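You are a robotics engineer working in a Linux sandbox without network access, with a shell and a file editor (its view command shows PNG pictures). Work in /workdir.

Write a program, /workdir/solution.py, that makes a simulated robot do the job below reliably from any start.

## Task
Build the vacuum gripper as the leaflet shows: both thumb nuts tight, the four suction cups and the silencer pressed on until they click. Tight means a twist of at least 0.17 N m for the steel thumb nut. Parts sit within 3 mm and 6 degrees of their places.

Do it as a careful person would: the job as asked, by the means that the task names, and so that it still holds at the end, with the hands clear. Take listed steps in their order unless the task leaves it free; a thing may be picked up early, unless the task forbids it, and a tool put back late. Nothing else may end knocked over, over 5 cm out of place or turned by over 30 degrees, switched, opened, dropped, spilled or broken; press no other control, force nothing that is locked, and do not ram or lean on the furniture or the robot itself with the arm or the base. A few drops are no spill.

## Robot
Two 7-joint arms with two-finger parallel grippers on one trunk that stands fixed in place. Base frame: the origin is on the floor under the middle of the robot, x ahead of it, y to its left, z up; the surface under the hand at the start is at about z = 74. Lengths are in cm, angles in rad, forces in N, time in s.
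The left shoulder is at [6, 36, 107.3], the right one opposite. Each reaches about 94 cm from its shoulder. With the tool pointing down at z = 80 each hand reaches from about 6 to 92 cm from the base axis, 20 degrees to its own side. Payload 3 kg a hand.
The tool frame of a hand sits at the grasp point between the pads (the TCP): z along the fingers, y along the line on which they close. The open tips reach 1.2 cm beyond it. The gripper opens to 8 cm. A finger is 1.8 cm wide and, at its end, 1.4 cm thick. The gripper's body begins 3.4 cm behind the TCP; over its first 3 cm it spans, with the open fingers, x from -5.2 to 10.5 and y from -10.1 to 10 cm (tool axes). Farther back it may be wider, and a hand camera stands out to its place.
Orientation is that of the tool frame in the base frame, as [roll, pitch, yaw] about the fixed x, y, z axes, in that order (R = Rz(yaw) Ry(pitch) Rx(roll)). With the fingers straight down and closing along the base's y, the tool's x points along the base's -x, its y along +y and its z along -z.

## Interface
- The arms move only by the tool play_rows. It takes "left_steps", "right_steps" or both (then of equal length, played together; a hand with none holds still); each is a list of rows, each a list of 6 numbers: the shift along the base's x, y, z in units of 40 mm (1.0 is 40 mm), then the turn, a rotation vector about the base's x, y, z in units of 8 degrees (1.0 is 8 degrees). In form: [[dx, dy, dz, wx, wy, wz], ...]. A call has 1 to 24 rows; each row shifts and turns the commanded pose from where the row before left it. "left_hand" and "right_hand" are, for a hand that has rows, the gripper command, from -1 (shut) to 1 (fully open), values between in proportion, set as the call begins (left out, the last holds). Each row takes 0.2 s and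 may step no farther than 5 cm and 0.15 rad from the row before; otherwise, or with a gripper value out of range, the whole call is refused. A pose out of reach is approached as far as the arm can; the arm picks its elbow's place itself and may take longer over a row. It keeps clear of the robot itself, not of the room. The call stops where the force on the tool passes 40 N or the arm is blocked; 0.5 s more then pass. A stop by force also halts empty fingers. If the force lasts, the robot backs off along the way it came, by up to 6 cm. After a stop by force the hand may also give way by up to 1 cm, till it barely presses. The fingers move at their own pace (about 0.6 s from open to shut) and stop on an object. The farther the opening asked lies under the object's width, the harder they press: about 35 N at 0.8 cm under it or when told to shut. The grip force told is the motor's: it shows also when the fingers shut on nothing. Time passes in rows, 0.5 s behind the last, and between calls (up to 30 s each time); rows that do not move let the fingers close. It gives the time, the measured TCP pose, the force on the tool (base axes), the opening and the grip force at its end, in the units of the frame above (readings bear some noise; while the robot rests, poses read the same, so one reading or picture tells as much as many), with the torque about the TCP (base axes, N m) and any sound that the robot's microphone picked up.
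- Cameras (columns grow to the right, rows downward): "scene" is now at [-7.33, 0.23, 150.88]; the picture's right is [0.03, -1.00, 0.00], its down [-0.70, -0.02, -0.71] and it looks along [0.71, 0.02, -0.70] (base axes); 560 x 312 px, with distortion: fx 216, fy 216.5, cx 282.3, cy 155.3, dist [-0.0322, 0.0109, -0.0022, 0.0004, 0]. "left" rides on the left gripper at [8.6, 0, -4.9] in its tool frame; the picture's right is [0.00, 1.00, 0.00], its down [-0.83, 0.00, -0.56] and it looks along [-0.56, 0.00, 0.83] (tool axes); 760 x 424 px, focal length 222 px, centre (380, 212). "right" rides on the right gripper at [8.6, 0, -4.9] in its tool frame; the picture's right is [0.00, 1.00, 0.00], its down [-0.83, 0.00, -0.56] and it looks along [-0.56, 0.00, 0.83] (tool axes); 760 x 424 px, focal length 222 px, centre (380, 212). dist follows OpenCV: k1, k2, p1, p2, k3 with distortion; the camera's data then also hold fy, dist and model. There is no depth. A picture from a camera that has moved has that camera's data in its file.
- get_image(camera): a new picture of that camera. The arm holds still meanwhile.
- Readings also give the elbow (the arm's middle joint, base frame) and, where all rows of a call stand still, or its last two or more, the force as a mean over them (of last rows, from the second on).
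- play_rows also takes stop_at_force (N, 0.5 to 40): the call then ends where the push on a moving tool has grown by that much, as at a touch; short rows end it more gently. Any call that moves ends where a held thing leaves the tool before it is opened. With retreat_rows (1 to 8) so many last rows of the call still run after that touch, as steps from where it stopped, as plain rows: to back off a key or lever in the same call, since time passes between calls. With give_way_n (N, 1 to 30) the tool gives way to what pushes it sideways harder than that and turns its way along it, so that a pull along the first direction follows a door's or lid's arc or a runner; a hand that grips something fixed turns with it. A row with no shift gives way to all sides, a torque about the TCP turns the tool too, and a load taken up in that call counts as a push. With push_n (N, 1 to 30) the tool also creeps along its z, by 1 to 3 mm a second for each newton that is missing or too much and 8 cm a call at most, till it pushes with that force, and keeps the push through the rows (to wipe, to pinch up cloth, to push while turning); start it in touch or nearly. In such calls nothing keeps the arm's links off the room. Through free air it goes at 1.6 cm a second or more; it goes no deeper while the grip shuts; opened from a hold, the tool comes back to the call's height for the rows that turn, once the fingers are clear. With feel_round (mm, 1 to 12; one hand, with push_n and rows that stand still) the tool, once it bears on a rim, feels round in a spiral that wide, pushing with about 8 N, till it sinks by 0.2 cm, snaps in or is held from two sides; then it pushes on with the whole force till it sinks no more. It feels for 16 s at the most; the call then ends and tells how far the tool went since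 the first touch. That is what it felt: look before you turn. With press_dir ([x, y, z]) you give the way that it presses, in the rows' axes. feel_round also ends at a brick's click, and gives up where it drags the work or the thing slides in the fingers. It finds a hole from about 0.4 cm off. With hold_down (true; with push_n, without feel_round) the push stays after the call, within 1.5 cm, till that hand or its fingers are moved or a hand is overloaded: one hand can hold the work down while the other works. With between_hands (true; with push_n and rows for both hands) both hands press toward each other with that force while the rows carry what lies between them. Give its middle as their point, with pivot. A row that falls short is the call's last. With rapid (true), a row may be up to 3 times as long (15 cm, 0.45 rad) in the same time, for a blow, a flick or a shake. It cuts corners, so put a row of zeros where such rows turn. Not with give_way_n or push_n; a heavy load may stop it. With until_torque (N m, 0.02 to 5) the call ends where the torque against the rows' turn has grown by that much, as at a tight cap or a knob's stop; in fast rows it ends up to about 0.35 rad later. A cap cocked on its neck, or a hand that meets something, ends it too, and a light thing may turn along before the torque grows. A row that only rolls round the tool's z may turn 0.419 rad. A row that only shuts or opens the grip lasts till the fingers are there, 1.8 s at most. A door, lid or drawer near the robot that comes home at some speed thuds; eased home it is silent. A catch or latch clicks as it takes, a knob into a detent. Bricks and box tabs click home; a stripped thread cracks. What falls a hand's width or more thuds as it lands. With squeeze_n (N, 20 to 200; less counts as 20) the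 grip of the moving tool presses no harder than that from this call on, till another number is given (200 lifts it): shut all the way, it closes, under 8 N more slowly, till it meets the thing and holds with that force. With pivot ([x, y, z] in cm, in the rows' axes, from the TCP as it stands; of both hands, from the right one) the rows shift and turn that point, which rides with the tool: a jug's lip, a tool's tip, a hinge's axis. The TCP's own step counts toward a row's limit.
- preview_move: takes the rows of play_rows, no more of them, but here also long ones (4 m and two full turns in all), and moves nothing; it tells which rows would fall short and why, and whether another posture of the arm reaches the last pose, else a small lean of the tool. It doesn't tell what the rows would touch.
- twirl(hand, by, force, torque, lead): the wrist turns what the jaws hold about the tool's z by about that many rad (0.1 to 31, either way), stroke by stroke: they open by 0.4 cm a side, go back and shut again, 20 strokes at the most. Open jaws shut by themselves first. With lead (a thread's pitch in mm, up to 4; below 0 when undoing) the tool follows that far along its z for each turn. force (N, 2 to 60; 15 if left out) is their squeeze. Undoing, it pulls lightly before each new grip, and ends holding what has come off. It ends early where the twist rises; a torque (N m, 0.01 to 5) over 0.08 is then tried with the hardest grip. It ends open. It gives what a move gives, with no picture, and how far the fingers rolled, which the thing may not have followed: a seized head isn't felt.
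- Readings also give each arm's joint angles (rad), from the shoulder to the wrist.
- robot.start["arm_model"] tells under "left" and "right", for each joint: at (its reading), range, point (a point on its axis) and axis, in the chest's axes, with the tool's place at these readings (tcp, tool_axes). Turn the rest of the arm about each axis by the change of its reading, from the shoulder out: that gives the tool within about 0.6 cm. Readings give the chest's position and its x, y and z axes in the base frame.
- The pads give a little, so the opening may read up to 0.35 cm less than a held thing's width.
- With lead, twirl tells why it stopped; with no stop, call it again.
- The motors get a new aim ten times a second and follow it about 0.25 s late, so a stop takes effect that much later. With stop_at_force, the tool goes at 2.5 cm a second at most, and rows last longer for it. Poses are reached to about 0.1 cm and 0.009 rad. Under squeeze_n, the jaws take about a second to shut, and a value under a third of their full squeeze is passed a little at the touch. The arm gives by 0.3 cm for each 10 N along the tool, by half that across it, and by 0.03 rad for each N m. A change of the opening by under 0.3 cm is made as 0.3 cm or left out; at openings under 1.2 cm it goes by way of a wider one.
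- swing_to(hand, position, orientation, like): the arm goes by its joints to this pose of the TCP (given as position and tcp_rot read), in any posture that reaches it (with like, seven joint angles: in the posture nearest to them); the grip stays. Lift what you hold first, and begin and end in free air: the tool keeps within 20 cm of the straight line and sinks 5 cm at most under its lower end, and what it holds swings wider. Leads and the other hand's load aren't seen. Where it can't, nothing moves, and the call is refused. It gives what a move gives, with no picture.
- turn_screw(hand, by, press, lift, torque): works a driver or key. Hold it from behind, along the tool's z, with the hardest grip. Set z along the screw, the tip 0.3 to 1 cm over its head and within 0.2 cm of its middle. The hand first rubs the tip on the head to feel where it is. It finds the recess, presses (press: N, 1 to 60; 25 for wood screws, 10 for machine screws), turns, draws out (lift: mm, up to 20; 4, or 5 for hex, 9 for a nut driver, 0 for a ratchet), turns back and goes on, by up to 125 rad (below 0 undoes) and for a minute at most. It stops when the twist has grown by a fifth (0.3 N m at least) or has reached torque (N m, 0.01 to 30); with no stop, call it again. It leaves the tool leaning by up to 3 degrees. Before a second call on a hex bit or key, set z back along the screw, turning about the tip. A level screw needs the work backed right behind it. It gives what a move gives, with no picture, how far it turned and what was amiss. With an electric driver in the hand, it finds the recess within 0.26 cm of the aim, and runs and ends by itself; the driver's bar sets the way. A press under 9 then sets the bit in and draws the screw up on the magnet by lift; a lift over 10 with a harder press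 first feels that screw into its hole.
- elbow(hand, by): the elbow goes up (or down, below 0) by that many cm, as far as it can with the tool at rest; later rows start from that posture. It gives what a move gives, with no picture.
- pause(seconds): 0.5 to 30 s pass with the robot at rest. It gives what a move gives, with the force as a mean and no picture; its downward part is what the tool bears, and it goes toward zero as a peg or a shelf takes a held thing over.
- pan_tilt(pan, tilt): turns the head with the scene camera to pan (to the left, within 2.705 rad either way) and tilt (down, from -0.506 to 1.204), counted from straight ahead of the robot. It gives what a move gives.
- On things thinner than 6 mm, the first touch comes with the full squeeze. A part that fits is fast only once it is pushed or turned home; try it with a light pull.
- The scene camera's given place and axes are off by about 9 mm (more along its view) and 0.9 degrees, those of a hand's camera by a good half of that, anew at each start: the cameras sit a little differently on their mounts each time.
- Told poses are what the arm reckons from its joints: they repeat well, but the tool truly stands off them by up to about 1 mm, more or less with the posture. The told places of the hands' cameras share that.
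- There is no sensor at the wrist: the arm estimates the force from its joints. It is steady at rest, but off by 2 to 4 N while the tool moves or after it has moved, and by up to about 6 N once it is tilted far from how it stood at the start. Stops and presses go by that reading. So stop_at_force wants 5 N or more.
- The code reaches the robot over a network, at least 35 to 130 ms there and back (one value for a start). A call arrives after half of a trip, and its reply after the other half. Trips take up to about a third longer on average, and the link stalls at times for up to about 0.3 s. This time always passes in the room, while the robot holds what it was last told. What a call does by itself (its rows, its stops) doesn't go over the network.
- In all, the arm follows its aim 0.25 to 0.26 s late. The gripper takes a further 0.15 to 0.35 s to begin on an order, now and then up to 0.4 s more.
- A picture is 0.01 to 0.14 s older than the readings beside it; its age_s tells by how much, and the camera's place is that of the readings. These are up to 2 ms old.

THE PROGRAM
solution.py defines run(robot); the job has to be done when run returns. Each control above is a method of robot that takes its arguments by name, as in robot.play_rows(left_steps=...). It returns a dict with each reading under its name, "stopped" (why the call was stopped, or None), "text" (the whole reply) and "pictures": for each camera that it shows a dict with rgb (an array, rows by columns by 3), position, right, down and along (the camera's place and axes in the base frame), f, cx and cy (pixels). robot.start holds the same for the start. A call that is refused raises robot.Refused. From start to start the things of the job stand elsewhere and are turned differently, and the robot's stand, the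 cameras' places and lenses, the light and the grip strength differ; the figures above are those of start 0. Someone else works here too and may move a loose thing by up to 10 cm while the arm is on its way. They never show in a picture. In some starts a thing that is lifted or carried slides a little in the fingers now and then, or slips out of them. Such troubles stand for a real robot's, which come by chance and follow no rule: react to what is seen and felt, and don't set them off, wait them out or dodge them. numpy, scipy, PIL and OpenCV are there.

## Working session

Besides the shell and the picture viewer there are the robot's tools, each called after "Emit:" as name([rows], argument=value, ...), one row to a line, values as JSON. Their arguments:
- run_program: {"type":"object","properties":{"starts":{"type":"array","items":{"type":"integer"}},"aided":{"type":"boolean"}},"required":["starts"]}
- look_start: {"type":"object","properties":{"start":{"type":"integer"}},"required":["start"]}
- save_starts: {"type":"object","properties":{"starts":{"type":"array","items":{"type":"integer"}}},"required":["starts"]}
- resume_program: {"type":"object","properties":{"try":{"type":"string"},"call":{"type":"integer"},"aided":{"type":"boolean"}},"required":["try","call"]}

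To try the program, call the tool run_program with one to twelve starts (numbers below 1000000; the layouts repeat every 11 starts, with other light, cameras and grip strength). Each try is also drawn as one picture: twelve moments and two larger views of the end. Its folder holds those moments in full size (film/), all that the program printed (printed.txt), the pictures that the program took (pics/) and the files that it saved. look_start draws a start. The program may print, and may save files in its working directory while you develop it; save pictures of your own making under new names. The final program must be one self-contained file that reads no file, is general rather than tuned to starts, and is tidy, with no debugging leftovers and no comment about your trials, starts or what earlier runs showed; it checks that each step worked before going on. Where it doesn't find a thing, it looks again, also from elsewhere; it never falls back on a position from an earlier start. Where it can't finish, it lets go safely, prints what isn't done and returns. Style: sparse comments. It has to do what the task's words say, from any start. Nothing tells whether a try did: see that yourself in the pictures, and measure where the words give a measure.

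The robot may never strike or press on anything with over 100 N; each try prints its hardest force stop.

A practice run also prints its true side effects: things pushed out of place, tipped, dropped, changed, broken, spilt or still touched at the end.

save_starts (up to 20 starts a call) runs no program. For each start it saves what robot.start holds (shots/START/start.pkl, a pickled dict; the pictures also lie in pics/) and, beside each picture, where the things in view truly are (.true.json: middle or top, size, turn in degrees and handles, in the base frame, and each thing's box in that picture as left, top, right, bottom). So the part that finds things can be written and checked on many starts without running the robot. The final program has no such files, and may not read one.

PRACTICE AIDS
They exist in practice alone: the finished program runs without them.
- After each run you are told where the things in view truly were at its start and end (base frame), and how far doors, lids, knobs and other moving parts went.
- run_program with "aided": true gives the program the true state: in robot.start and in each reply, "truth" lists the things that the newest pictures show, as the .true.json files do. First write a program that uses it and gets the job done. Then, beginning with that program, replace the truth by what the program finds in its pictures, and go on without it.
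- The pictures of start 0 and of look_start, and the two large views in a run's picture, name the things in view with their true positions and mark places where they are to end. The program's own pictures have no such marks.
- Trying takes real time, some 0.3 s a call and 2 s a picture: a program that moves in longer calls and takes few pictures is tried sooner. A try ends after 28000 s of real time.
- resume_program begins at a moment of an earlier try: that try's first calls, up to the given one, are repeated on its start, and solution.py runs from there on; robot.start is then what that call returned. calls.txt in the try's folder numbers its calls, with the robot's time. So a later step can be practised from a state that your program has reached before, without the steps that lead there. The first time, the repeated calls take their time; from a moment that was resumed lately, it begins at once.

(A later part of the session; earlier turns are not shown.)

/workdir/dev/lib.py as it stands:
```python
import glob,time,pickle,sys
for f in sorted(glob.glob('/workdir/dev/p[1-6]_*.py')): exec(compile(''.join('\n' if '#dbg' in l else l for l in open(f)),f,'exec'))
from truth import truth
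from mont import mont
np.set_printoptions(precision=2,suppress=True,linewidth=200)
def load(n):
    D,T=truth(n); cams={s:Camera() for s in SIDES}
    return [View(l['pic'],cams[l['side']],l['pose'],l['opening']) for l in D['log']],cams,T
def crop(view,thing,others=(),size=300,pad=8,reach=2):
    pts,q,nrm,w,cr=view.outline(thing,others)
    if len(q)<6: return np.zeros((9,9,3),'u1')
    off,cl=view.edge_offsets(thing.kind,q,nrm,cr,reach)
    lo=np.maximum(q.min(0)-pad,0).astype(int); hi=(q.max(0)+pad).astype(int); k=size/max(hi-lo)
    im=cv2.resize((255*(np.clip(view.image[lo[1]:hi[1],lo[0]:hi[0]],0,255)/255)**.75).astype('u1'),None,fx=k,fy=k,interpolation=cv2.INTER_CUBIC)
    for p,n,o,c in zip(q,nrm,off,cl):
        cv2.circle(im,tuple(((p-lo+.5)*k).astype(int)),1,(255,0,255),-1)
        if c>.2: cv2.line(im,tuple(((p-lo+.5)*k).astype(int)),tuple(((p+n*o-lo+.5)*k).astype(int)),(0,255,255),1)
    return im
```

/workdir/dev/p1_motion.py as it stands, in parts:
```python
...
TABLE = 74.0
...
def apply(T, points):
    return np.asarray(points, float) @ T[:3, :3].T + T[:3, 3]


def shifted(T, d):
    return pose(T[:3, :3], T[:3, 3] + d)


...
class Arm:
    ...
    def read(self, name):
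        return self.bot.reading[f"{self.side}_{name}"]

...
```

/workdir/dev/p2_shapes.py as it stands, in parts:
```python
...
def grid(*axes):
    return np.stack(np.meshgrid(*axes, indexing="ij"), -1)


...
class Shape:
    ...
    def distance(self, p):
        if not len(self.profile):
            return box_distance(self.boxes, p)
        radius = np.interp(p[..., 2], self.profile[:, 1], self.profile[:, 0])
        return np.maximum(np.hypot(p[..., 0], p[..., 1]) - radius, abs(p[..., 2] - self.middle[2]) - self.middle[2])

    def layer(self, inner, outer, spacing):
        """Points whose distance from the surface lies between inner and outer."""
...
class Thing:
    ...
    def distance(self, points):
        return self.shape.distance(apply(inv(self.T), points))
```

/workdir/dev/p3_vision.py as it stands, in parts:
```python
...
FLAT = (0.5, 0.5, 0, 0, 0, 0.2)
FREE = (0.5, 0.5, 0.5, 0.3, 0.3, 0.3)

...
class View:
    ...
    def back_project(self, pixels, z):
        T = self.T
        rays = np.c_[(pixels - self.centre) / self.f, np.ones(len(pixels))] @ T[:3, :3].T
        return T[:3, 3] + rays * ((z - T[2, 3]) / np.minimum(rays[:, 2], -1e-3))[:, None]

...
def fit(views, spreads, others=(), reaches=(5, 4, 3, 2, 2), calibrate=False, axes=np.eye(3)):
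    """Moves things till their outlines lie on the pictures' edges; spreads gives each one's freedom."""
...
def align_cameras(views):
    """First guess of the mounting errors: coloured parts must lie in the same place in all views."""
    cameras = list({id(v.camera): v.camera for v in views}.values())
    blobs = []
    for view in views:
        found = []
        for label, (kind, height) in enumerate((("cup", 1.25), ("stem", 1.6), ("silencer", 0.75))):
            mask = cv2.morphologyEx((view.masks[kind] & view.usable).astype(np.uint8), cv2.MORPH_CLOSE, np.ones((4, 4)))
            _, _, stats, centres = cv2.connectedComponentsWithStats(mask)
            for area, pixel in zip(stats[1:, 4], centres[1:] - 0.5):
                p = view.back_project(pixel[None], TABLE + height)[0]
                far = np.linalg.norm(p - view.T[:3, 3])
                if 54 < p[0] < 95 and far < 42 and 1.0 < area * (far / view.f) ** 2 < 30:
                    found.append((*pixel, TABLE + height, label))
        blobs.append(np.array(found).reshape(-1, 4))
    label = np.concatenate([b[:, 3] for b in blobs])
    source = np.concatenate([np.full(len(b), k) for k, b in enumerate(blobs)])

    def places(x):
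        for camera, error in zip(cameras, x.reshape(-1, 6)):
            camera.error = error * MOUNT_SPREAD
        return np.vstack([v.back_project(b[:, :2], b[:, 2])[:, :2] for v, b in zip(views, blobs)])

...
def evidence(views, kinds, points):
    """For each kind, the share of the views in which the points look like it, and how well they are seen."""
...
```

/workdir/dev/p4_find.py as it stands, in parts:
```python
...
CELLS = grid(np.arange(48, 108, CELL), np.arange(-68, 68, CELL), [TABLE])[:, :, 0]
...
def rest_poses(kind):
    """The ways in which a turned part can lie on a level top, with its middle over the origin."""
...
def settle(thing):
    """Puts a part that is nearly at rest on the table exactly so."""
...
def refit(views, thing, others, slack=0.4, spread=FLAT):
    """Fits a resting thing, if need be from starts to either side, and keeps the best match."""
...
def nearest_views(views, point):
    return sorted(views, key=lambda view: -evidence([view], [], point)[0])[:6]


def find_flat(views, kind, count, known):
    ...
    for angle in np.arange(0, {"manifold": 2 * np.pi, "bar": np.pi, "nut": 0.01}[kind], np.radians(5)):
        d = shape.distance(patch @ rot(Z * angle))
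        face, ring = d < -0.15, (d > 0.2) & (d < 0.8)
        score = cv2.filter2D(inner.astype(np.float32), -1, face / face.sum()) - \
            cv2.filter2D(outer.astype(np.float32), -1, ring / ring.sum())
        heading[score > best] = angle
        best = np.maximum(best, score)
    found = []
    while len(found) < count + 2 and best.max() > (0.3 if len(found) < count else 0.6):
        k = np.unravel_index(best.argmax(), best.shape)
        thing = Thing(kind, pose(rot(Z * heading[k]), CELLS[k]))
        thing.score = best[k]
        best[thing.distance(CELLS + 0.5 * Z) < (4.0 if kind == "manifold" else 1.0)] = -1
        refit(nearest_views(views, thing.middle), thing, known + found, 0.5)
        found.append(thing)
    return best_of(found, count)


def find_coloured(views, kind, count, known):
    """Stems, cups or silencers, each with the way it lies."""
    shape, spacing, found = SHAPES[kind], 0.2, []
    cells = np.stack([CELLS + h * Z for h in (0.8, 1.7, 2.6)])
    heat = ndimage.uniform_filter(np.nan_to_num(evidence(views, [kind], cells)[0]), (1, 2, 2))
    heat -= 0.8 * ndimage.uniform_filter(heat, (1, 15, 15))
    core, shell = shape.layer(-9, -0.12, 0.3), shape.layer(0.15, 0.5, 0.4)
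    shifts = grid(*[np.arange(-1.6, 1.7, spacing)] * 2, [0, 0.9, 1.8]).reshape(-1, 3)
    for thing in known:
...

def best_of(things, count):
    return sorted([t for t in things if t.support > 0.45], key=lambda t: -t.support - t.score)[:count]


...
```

```bash
cd /workdir/dev; python3 - <<'E'
s=open('p3_vision.py').read()
a=s.index('            mask = cv2.morphologyEx((view.masks[kind] & view.usable)'); b=s.index('        blobs.append(')
s=s[:a]+'''            _, _, stats, centres = cv2.connectedComponentsWithStats(view.masks[kind].astype(np.uint8))
            for (x, y, w, h, area), pixel in zip(stats[1:], centres[1:]):
                p = view.back_project(pixel[None], TABLE + height)[0]
                far = np.linalg.norm(p - view.T[:3, 3])
                window = np.s_[max(y - 4, 0):y + h + 4, max(x - 4, 0):x + w + 4]
                alone = view.usable[window].all() and view.masks["any"][window].mean() < 0.75
                if alone and far < 42 and 1.0 < area * (far / view.f) ** 2 < 30:
                    found.append((*pixel, TABLE + height, label))
'''+s[b:]
open('p3_vision.py','w').write(s)
s=open('p4_find.py').read()
a=s.index('def find_coloured'); b=s.index('def best_of')
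s=s[:a]+'''def identify(views, kind, spot, known):
    """The pose that best explains a coloured part near a spot: on the table or else on top of something."""
    shape, spacing, low = SHAPES[kind], 0.2, spot - [4.6, 4.6, 0.8]
    block = np.nan_to_num(evidence(views, [kind], low + grid(*(spacing * np.arange(n) for n in (47, 47, 40))))[0])
    core, shell = shape.layer(-9, -0.12, 0.3), shape.layer(0.15, 0.5, 0.4)
    tried = []
    for level in (0.0, 1.8, 0.9):
        places = spot + grid(*[np.arange(-1.6, 1.7, spacing)] * 2, [level]).reshape(-1, 3)
        options = []
        for T in rest_poses(kind):
            inside, around = (block[tuple(np.rint((places[:, None] + apply(T, p) - low) / spacing).astype(int).T)].mean(0)
                              for p in (core, shell))
            score = inside - 0.5 * around
            options.append(Thing(kind, shifted(T, places[score.argmax()])))
            options[-1].score = score.max() - 0.15 * (level > 0)
        lying = np.argmax([t.score for t in options[2:]])
        for k in [0, 1] + [2 + (lying + d) % len(ROUND) for d in (0, 16, 2, 18, -2, 14, 8, 24)]:
            if options[k].score > max(t.score for t in options) - 0.25:
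                fit(views, {options[k]: LOOSE if level else FLAT}, known, reaches=(5, 4, 3, 2))
                tried.append(options[k])
                if options[k].support > 0.82:
                    return options[k]
        best = max(tried, key=lambda t: t.support + t.score)
        refit(views, best, known)
        if best.support > 0.72:
            break
    return best


def find_coloured(views, kind, count, known):
    """Stems, cups or silencers, each with the way it lies."""
    cells, found = np.stack([CELLS + h * Z for h in (0.8, 1.7, 2.6)]), []
    heat = ndimage.uniform_filter(np.nan_to_num(evidence(views, [kind], cells)[0]), (1, 2, 2))
    heat -= 0.8 * ndimage.uniform_filter(heat, (1, 15, 15))
    for thing in known:
        if thing.kind == kind:
            heat[thing.distance(cells) < 1.2] = 0
    for _ in range(count + 6):
        if heat.max() < 0.35 or sum(t.support > 0.72 for t in found) >= count:
            break
        spot = cells[np.unravel_index(heat.argmax(), heat.shape)] * [1, 1, 0] + TABLE * Z
        thing = identify(nearest_views(views, spot + Z), kind, spot, known + found)
        heat[(thing.distance(cells) < 0.9) | (np.linalg.norm((cells - spot)[..., :2], axis=-1) < 1.1)] = 0
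        if thing.support > 0.45 and all(np.linalg.norm(t.middle - thing.middle) > 1.0 for t in found):
            settle(thing)
            found.append(thing)
    return best_of(found, count)


'''+s[b:]
s=s.replace("    while len(found) < count + 2 and best.max() > (0.3 if len(found) < count else 0.6):","    while len(found) < count + 3 and best.max() > 0.3 and sum(t.support > 0.8 for t in found) < count:")
open('p4_find.py','w').write(s)
s=open('p3_vision.py').read()
s=s.replace("FREE = (0.5, 0.5, 0.5, 0.3, 0.3, 0.3)","LOOSE = (0.4, 0.4, 0.3, 0.15, 0.15, 0.2)")
open('p3_vision.py','w').write(s)
E
export OMP_NUM_THREADS=1; (python3 t2.py 0 1 2 3 4 5 > o1.txt &  python3 t2.py 6 7 8 9 10 > o2.txt; wait); cat o1.txt o2.txt | sed 's/array//g'
```

```text
   coarse-final [([ 0.23, -0.25,  0.  , -0.78, -0.84,  0.21]), ([ 0.07, -0.4 ,  0.25, -0.81, -0.22, -0.12])]
0 True 22 man 0.96 | ste 0.95 0.97 0.93 0.91 | bar 0.97 0.93 | nut 0.98 0.91 | cup 0.95 0.94 0.94 0.91 | sil 0.92 1931
   coarse-final [([-0.05,  0.38, -0.  ,  0.97,  0.07,  0.86]), ([-0.34, -0.25,  0.28,  0.18,  1.22,  0.92])]
1 False 64 man 0.95 | ste 0.87 0.86 0.91 0.87 | bar 0.98 0.98 | nut 0.98 0.92 | cup MISSING 0.96 | sil 0.90 2586
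   coarse-final [([ 0.09,  0.22, -0.05,  0.32, -0.24,  0.22]), ([ 0.09, -0.07, -0.08, -0.38, -0.32, -0.16])]
2 True 60 man 0.91 | ste 0.92 0.91 0.87 0.89 | bar 0.95 0.86 | nut 0.91 0.84 | cup 0.96 0.94 0.93 0.92 | sil 0.85 1988
   coarse-final [([-0.14,  0.08,  0.02,  0.04,  0.5 , -0.03]), ([ 0.07,  0.1 , -0.19,  0.09, -0.3 ,  0.13])]
   coarse-final [([-0.01,  0.17,  0.18,  0.62, -0.03,  0.08]), ([-0.15, -0.18,  0.21, -1.  ,  0.67,  0.53])]
6 True 56 man 0.95 | ste 0.91 0.94 0.95 0.83 | bar 0.98 0.86 | nut 0.97 0.91 | cup 0.95 0.93 0.96 0.95 | sil 0.94 1909
   coarse-final [([-0.17,  0.09, -0.08, -0.04,  0.17,  0.36]), ([ 0.05,  0.07, -0.26, -0.09, -0.13, -0.14])]
7 True 81 man 0.91 | ste 0.93 0.90 0.87 0.89 | bar 0.97 0.91 | nut 0.94 0.84 | cup 0.84 0.95 0.92 0.95 | sil 0.85 2704
   coarse-final [([-0.08,  0.43, -0.07,  1.07,  0.19,  0.67]), ([ 0.1 ,  0.6 ,  0.2 ,  2.74, -0.15,  0.67])]
8 True 35 man 0.91 | ste 0.95 0.92 0.93 0.87 | bar 0.97 0.93 | nut 0.97 0.98 | cup 0.94 0.95 0.91 0.91 | sil 0.80(y-1.8) 2455
   coarse-final [([ 0.08, -0.2 ,  0.42, -0.65, -0.14,  0.08]), ([-0.01,  0.05, -0.09,  0.16,  0.12, -0.31])]
9 True 58 man 0.87 | ste 0.89 0.93 0.92 0.89 | bar 0.98 0.97 | nut 0.98 0.98 | cup 0.95 0.96 0.94 0.92 | sil 0.85(y-2.5) 2382
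   coarse-final [([ 0.1 , -0.07,  0.43,  0.36, -0.22, -0.21]), ([-0.06, -0.22,  0.31,  0.03,  0.14,  0.35])]
10 True 41 man 0.95 | ste 0.92 0.91 0.92 0.88 | bar 0.94 0.92 | nut 0.91 0.90 | cup 0.93 0.95 0.91 0.91 | sil 0.87 2068Traceback (most recent call last):
  File "/workdir/dev/t2.py", line 19, in <module>
    print(n,ok,round(time.time()-t0),compare(b.things(),T),len(b.fixed))
                                     ~~~~~~~^^^^^^^^^^^^^^
  File "/workdir/dev/t2.py", line 6, in compare
    tr=[t for t in T if NAMES[kind] in t['name']]; mine=[t for t in things if t.kind==kind]
                                                                              ^^^^^^
AttributeError: 'NoneType' object has no attribute 'kind'
```

```bash
cd /workdir; ls; ls dev
```

```text
dev
pics
runs
shots
solution.py
start0
P0.pkl
ba0.py
base.py
c1.py
exp.py
fit0.pkl
fit0.py
fit1.pkl
fit10.pkl
fit2.pkl
fit3.pkl
fit4.pkl
fit5.pkl
fit6.pkl
fit7.pkl
fit8.pkl
fit9.pkl
lib.py
m0.npy
map0.pkl
map1.pkl
map10.pkl
map2.pkl
map3.pkl
map4.pkl
map5.pkl
map6.pkl
map7.pkl
map8.pkl
map9.pkl
mont.py
o1.txt
o2.txt
p1_motion.py
p2_shapes.py
p3_vision.py
p4_find.py
rays.pkl
t1.py
t2.py
t3.py
t4.py
t5.py
t6.py
t7.py
t8.py
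truth.py
v1.py
v2.py
```

```bash
cd /workdir/dev; cat p1_motion.py p2_shapes.py
```

```text
"""Builds the vacuum gripper: stems, clamp bars, thumb nuts, suction cups, silencer. Lengths in cm."""
import itertools

import cv2
import numpy as np
from scipy import ndimage
from scipy.optimize import least_squares
from scipy.spatial.transform import Rotation

X, Y, Z = np.eye(3)
DOWN = np.diag([-1.0, 1.0, -1.0])
SIDES = ("left", "right")
TABLE = 74.0
TIP = 1.2


class Trouble(Exception):
    """A step went wrong; the bench is looked over again before going on."""


# ---------------------------------------------------------------- geometry

def unit(v):
    return v / np.maximum(np.linalg.norm(v, axis=-1, keepdims=True), 1e-9)


def rot(v):
    return cv2.Rodrigues(np.asarray(v, float))[0]


def rotvec(R):
    return Rotation.from_matrix(R).as_rotvec()


def pose(R=np.eye(3), p=(0, 0, 0)):
    T = np.eye(4)
    T[:3, :3], T[:3, 3] = R, p
    return T


def inv(T):
    return pose(T[:3, :3].T, -T[:3, :3].T @ T[:3, 3])


def apply(T, points):
    return np.asarray(points, float) @ T[:3, :3].T + T[:3, 3]


def shifted(T, d):
    return pose(T[:3, :3], T[:3, 3] + d)


def at_height(T, z):
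    return shifted(T, Z * (z - T[2, 3]))


def backed(T, d):
    return shifted(T, -d * T[:3, 2])


def turned(T, v, about):
    R = rot(v)
    return pose(R @ T[:3, :3], R @ (T[:3, 3] - about) + about)


def swing(a, b):
    """Rotation vector of the shortest turn from direction a to b."""
    c = np.cross(a, b)
    return unit(c) * np.arctan2(np.linalg.norm(c), a @ b)


def tool(p, yaw=0.0, pitch=0.0, roll=0.0):
    """Tool pose; a pitch above 0 lowers the camera's side."""
    return pose(rot(Z * yaw) @ rot(-Y * pitch) @ rot(X * roll) @ DOWN, p)


def wrap(a):
    return (a + np.pi) % (2 * np.pi) - np.pi


# ---------------------------------------------------------------- arms

class Arm:
    def __init__(self, bot, side):
        start = bot.robot.start
        model = start["arm_model"][side]
        points, z = np.array(model["point"]), np.array(model["tool_axes"])[2]
        hand = np.array(model["tcp"]) - points[4]
        self.bot, self.side = bot, side
        self.shoulder = np.array(start["chest position"]) + points[1]
        self.out = np.sign(self.shoulder[1])
        self.span = np.linalg.norm(points[3] - points[1]) + np.linalg.norm(points[4] - points[3])
        self.drop = hand @ z
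        self.offset = np.linalg.norm(hand - self.drop * z)
        self.sense = -np.sign(np.array(model["axis"][6]) @ z)
        self.limits = model["range"][6]
        self.rest = tool([44, 46 * self.out, 97])
        self.camera = Camera()
        self.width = 8.0
        self.held = self.hold = None

    def read(self, name):
        return self.bot.reading[f"{self.side}_{name}"]

    @property
    def pose(self):
        return pose(Rotation.from_euler("xyz", self.read("tcp_rot")).as_matrix(), self.read("position"))

    def wrist(self, T):
        """Wrist point, reach to spare and last joint's angle for tool poses T."""
        z = T[..., :3, 2]
        flange = T[..., :3, 3] - self.drop * z
        u = flange - self.shoulder
        u = unit(u - z * (u * z).sum(-1, keepdims=True))
        point = flange - self.offset * u
        x = -T[..., :3, 0]
        angle = self.sense * np.arctan2((np.cross(u, x) * -z).sum(-1), (u * x).sum(-1))
        middle = np.mean(self.limits)
        return point, self.span - np.linalg.norm(point - self.shoulder, axis=-1), wrap(angle - middle) + middle

    def strain(self, T, spare=0.8):
        """A cost for tool poses T that grows toward the arm's limits and is infinite beyond them."""
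        _, left, angle = self.wrist(T)
        room = np.minimum(angle - self.limits[0], self.limits[1] - angle)
        cost = 0.6 * np.maximum(2.5 - left, 0) + np.maximum(0.7 - room, 0)
        return np.where((left > spare) & (room > 0.2), cost, np.inf)

    def gets_to(self, points, spare=1.2):
        """Whether the tool reaches these points while it points down."""
        T = np.broadcast_to(tool((0, 0, 0)), (*points.shape[:-1], 4, 4)).copy()
        T[..., :3, 3] = points
        return self.wrist(T)[1] > spare

    def between(self, A, B, step=4.8, turn=0.33):
        """Poses from A to B, rolling the way round that the last joint allows."""
        lean = swing(A[:3, 2], B[:3, 2])
        rest = A[:3, :3].T @ rot(-lean) @ B[:3, :3]
        roll = np.arctan2(rest[1, 0], rest[0, 0])
        if abs(roll) > 0.3:
            wanted = self.sense * (self.wrist(A)[2] - self.wrist(B)[2])
            roll = wanted + wrap(roll - wanted)
        shift = B[:3, 3] - A[:3, 3]
        n = max(1, int(np.ceil(max(np.linalg.norm(shift) / step, np.hypot(roll, np.linalg.norm(lean)) / turn))))
        return [pose(rot(lean * f) @ A[:3, :3] @ rot(Z * roll * f), A[:3, 3] + shift * f)
                for f in np.arange(1, n + 1) / n]

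    def route(self, *goals, step=4.8, wait=0, settle=0):
        """Poses through the goals, with a short rest at each corner."""
        poses = [self.pose] * (1 + wait)
        for goal in goals:
            if len(poses) > 1 + wait and np.allclose(goal, poses[-1], atol=0.02):
                continue
            poses += [poses[-1]] * (len(poses) > 1 + wait) + self.between(poses[-1], goal, step)
        return poses + [poses[-1]] * settle

    def move(self, *goals, width=None, step=4.8, wait=0, settle=0, **options):
        return self.bot.play({self: self.route(*goals, step=step, wait=wait, settle=settle)}, {self: width}, **options)

    def shift(self, d, **options):
        return self.move(shifted(self.pose, d), **options)

    def trim(self, goal):
        """Takes out what the last move missed of its goal."""
        for _ in range(2):
            error = inv(self.pose) @ goal
            if np.linalg.norm(error[:3, 3]) > 0.035 or np.linalg.norm(rotvec(error[:3, :3])) > 0.008:
                self.move(goal, settle=1)

    def grip(self, width):
        self.move(width=width, wait=1)
        return self.read("opening")

    def look(self):
        picture = self.bot.robot.get_image(camera=self.side)["pictures"][self.side]
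        view = View(picture, self.camera, self.pose, self.read("opening"))
        keep(view, picture, self)  #dbg
        return view


class Bot:
    def __init__(self, robot):
        self.robot, self.reading = robot, robot.start
        self.arms = [Arm(self, side) for side in SIDES]
        self.sounds = ""

    def other(self, arm):
        return self.arms[arm is self.arms[0]]

    def note(self, reading):
        self.reading = reading
        self.sounds += " ".join(line for line in reading["text"].split("\n") if line.startswith("heard"))
        noted(self)  #dbg

    @staticmethod
    def rows(poses):
        return np.array([np.r_[(B[:3, 3] - A[:3, 3]) / 4, np.degrees(rotvec(B[:3, :3] @ A[:3, :3].T)) / 8]
                         for A, B in zip(poses, poses[1:])]).round(5)

    def can_play(self, arm, route):
        rows = self.rows(route[::len(route) // 24 + 1] + route[-1:])[:24]
        return "short" not in self.robot.preview_move(**{f"{arm.side}_steps": rows.tolist()})["text"]

    def play(self, routes, widths=None, **options):
        """Runs the arms through their poses; returns why it stopped, if it did."""
        n = max(len(route) for route in routes.values())
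        for first in range(0, n - 1, 24):
            call = {}
            for arm, route in routes.items():
                rows = self.rows((route + route[-1:] * (n - len(route)))[first:first + 25])
                call[f"{arm.side}_steps"] = rows.tolist()
                if np.radians(8) * np.linalg.norm(rows[:, 3:], axis=1).max() > 0.148:
                    call["rapid"] = True
                width = (widths or {}).get(arm)
                if width is not None and width != arm.width:
                    call[f"{arm.side}_hand"], arm.width = float(np.clip(width / 4 - 1, -1, 1)), width
            self.note(self.robot.play_rows(**call, **options))
            if self.reading["stopped"]:
                return self.reading["stopped"]
        return None


# ---------------------------------------------------------------- shapes

SOCKETS = [(x, y) for y in (-2.9, 2.9) for x in (-4.6, 4.6)]
STUDS = [(0, -2.9), (0, 2.9)]
PORT = (8.16, 0)
DECK = 1.8
ROUND = np.linspace(0, 2 * np.pi, 32, endpoint=False)


def radial(angles):
    return np.stack([np.cos(angles), np.sin(angles), 0 * angles], -1)


def grid(*axes):
    return np.stack(np.meshgrid(*axes, indexing="ij"), -1)


def box_distance(boxes, p):
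    """Distance from points p to the nearest box (rows of low and high corner); below 0 inside."""
    nearest = np.inf
    for box in boxes:
        d = np.maximum(box[:3] - p, p - box[3:])
        outside = np.sqrt((np.maximum(d, 0) ** 2).sum(-1))
        nearest = np.minimum(nearest, np.where(outside > 0, outside, d.max(-1)))
    return nearest


def box_surface(box, spacing):
    p = grid(*(np.linspace(a, b, 2 + int((b - a) / spacing)) for a, b in zip(box[:3], box[3:]))).reshape(-1, 3)
    return p[box_distance([box], p) > -1e-6]


def line_edges(a, b, n1, n2, crease=False, spacing=0.25):
    """Edge samples as rows of point, step along the edge, both faces' normals and crease flag."""
    n = max(1, int(round(np.linalg.norm(b - a) / spacing)))
    return np.array([np.r_[a + (b - a) * f, (b - a) / n, n1, n2, crease] for f in (np.arange(n) + 0.5) / n])


def ring_edges(r, centre, n1=(0, 1), n2=(1, 0), crease=True):
    u = radial(ROUND)
    step = np.cross(Z, u) * r * ROUND[1]
    return np.c_[centre + r * u, step, n1[0] * u + n1[1] * Z, n2[0] * u + n2[1] * Z, np.full(len(u), crease)]


def outline_edges(corners, z, crease):
    corners = [np.array([x, y, z]) for x, y in corners]
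    return np.vstack([line_edges(a, b, Z if z else -Z, unit(np.cross(b - a, Z)), crease)
                      for a, b in zip(corners, corners[1:] + corners[:1])])


class Shape:
    """A solid given by boxes or by a turned profile of (radius, height) pairs."""

    def __init__(self, boxes=(), profile=(), edges=None, coloured=9.0):
        self.boxes, self.profile = np.array(boxes, float), np.array(profile, float)
        if len(profile):
            r, h = self.profile.max(0)
            self.low, self.high = np.array([-r, -r, 0]), np.array([r, r, h])
        else:
            self.low, self.high = self.boxes[:, :3].min(0), self.boxes[:, 3:].max(0)
        self.middle, self.radius = (self.low + self.high) / 2, np.linalg.norm(self.high - self.low) / 2
        self.cloud = np.vstack([r * radial(ROUND[::3]) + z * Z for r, z in self.rings(0.5)] +
                               [box_surface(box, 0.6) for box in self.boxes])
        self.edges = self.turned_edges() if edges is None else edges
        self.edges = self.edges[self.edges[:, 2] <= coloured]

    def rings(self, spacing):
        return [a + (b - a) * f for a, b in zip(self.profile, self.profile[1:]) if b[1] > a[1]
                for f in np.linspace(0, 1, 2 + int((b[1] - a[1]) / spacing))]

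    def turned_edges(self):
        points = np.vstack([[0, 0], self.profile, [0, self.high[2]]])
        normals = unit(np.diff(points, axis=0)[:, ::-1] * [1, -1])
        rows = []
        for k, (r, z) in enumerate(self.profile):
            (r1, z1), (r2, z2) = normals[k], normals[k + 1]
            if r1 * z2 - z1 * r2 > 0:
                rows.append(ring_edges(r, z * Z, normals[k], normals[k + 1], False))
            far, top = points[k + 2]
            if top > z:
                rows += [line_edges(r * u + z * Z, far * u + top * Z, r2 * v + z2 * Z, r2 * w + z2 * Z)
                         for u, v, w in zip(*(radial(ROUND + d * ROUND[1]) for d in (0, -0.5, 0.5)))]
        return np.vstack(rows)

    def distance(self, p):
        if not len(self.profile):
            return box_distance(self.boxes, p)
        radius = np.interp(p[..., 2], self.profile[:, 1], self.profile[:, 0])
        return np.maximum(np.hypot(p[..., 0], p[..., 1]) - radius, abs(p[..., 2] - self.middle[2]) - self.middle[2])

    def layer(self, inner, outer, spacing):
        """Points whose distance from the surface lies between inner and outer."""
        axes = [m + spacing * np.arange(-n, n + 1) for m, n in
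                zip(self.middle, ((self.high - self.middle + max(outer, 0)) // spacing).astype(int))]
        p = grid(*axes).reshape(-1, 3)
        d = self.distance(p)
        return p[(d > inner) & (d <= outer)]


def manifold_shape():
    outline = [(-6.2, -4.5), (6.2, -4.5), (6.2, -1.6), (9.8, -1.6), (9.8, 1.6), (6.2, 1.6), (6.2, 4.5), (-6.2, 4.5)]
    boxes = [(-6.2, -4.5, 0, 6.2, 4.5, DECK), (6.2, -1.6, 0, 9.8, 1.6, DECK)]
    boxes += [(x - 0.3, y - 0.3, DECK, x + 0.3, y + 0.3, 4.4) for x, y in STUDS]
    edges = [outline_edges(outline, DECK, True), ring_edges(0.34, (*PORT, DECK))]
    edges += [ring_edges(0.89, (x, y, DECK)) for x, y in SOCKETS]
    return Shape(boxes, edges=np.vstack(edges))


def bar_shape():
    outline = [(-5.9, -1.1), (5.9, -1.1), (5.9, 1.1), (-5.9, 1.1)]
    edges = [outline_edges(outline, z, False) for z in (0, 1)]
    edges += [ring_edges(r, (x, 0, 1)) for x, r in ((-4.6, 0.66), (0, 0.37), (4.6, 0.66))]
    return Shape([(-5.9, -1.1, 0, 5.9, 1.1, 1)], edges=np.vstack(edges))


def hand_boxes(opening):
    """Fingers, body, camera and wrist flange in the tool frame."""
    w = opening / 2
    finger = np.array([(-0.9, w, -0.6, 0.9, w + 1.45, TIP), (-1.0, w, -1.5, 1.0, w + 1.95, -0.6),
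                       (-1.1, w, -3.4, 1.1, w + 2.65, -1.5)])
    body = [(-2.2, -10.2, -4.6, 2.2, 10.2, -3.4), (-3.2, -10.2, -11, 3.2, 10.2, -4.6), (-5.3, -2.2, -9, -3, 2.2, -4.8),
            (3, -1.6, -11, 11, 1.6, -3.8), (-4.5, -4.5, -16, 4.5, 4.5, -11)]
    return np.vstack([finger, finger[:, [0, 4, 2, 3, 1, 5]] * [1, -1, 1, 1, -1, 1], body])


SHAPES = {
    "manifold": manifold_shape(),
    "bar": bar_shape(),
    "stem": Shape(profile=[(0.68, 0), (0.79, 0.13), (0.79, 0.85), (0.6, 0.85), (0.6, 3.38), (0.39, 3.38), (0.39, 3.95),
                           (0.3, 4.3)], coloured=3.4),
    "cup": Shape(profile=[(0.66, 0), (0.74, 0.1), (0.74, 1.1), (1.03, 1.33), (0.62, 1.67), (1.2, 2.2)]),
    "silencer": Shape(profile=[(0.28, 0), (0.28, 1.2), (0.64, 1.2), (0.75, 1.35), (0.75, 3.1), (0.62, 3.3)]),
    "nut": Shape(profile=[(1.25, 0), (1.25, 1.4)], edges=np.vstack([ring_edges(r, 1.4 * Z) for r in (1.25, 0.32)])),
}


class Thing:
    def __init__(self, kind, T, shape=None):
        self.kind, self.T, self.shape = kind, T, shape or SHAPES[kind]
        self.support = self.score = 0.0

    @property
    def middle(self):
        return apply(self.T, self.shape.middle)

    @property
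    def cloud(self):
        return apply(self.T, self.shape.cloud)

    @property
    def upright(self):
        return self.T[2, 2] > 0.95

    def distance(self, points):
        return self.shape.distance(apply(inv(self.T), points))
```

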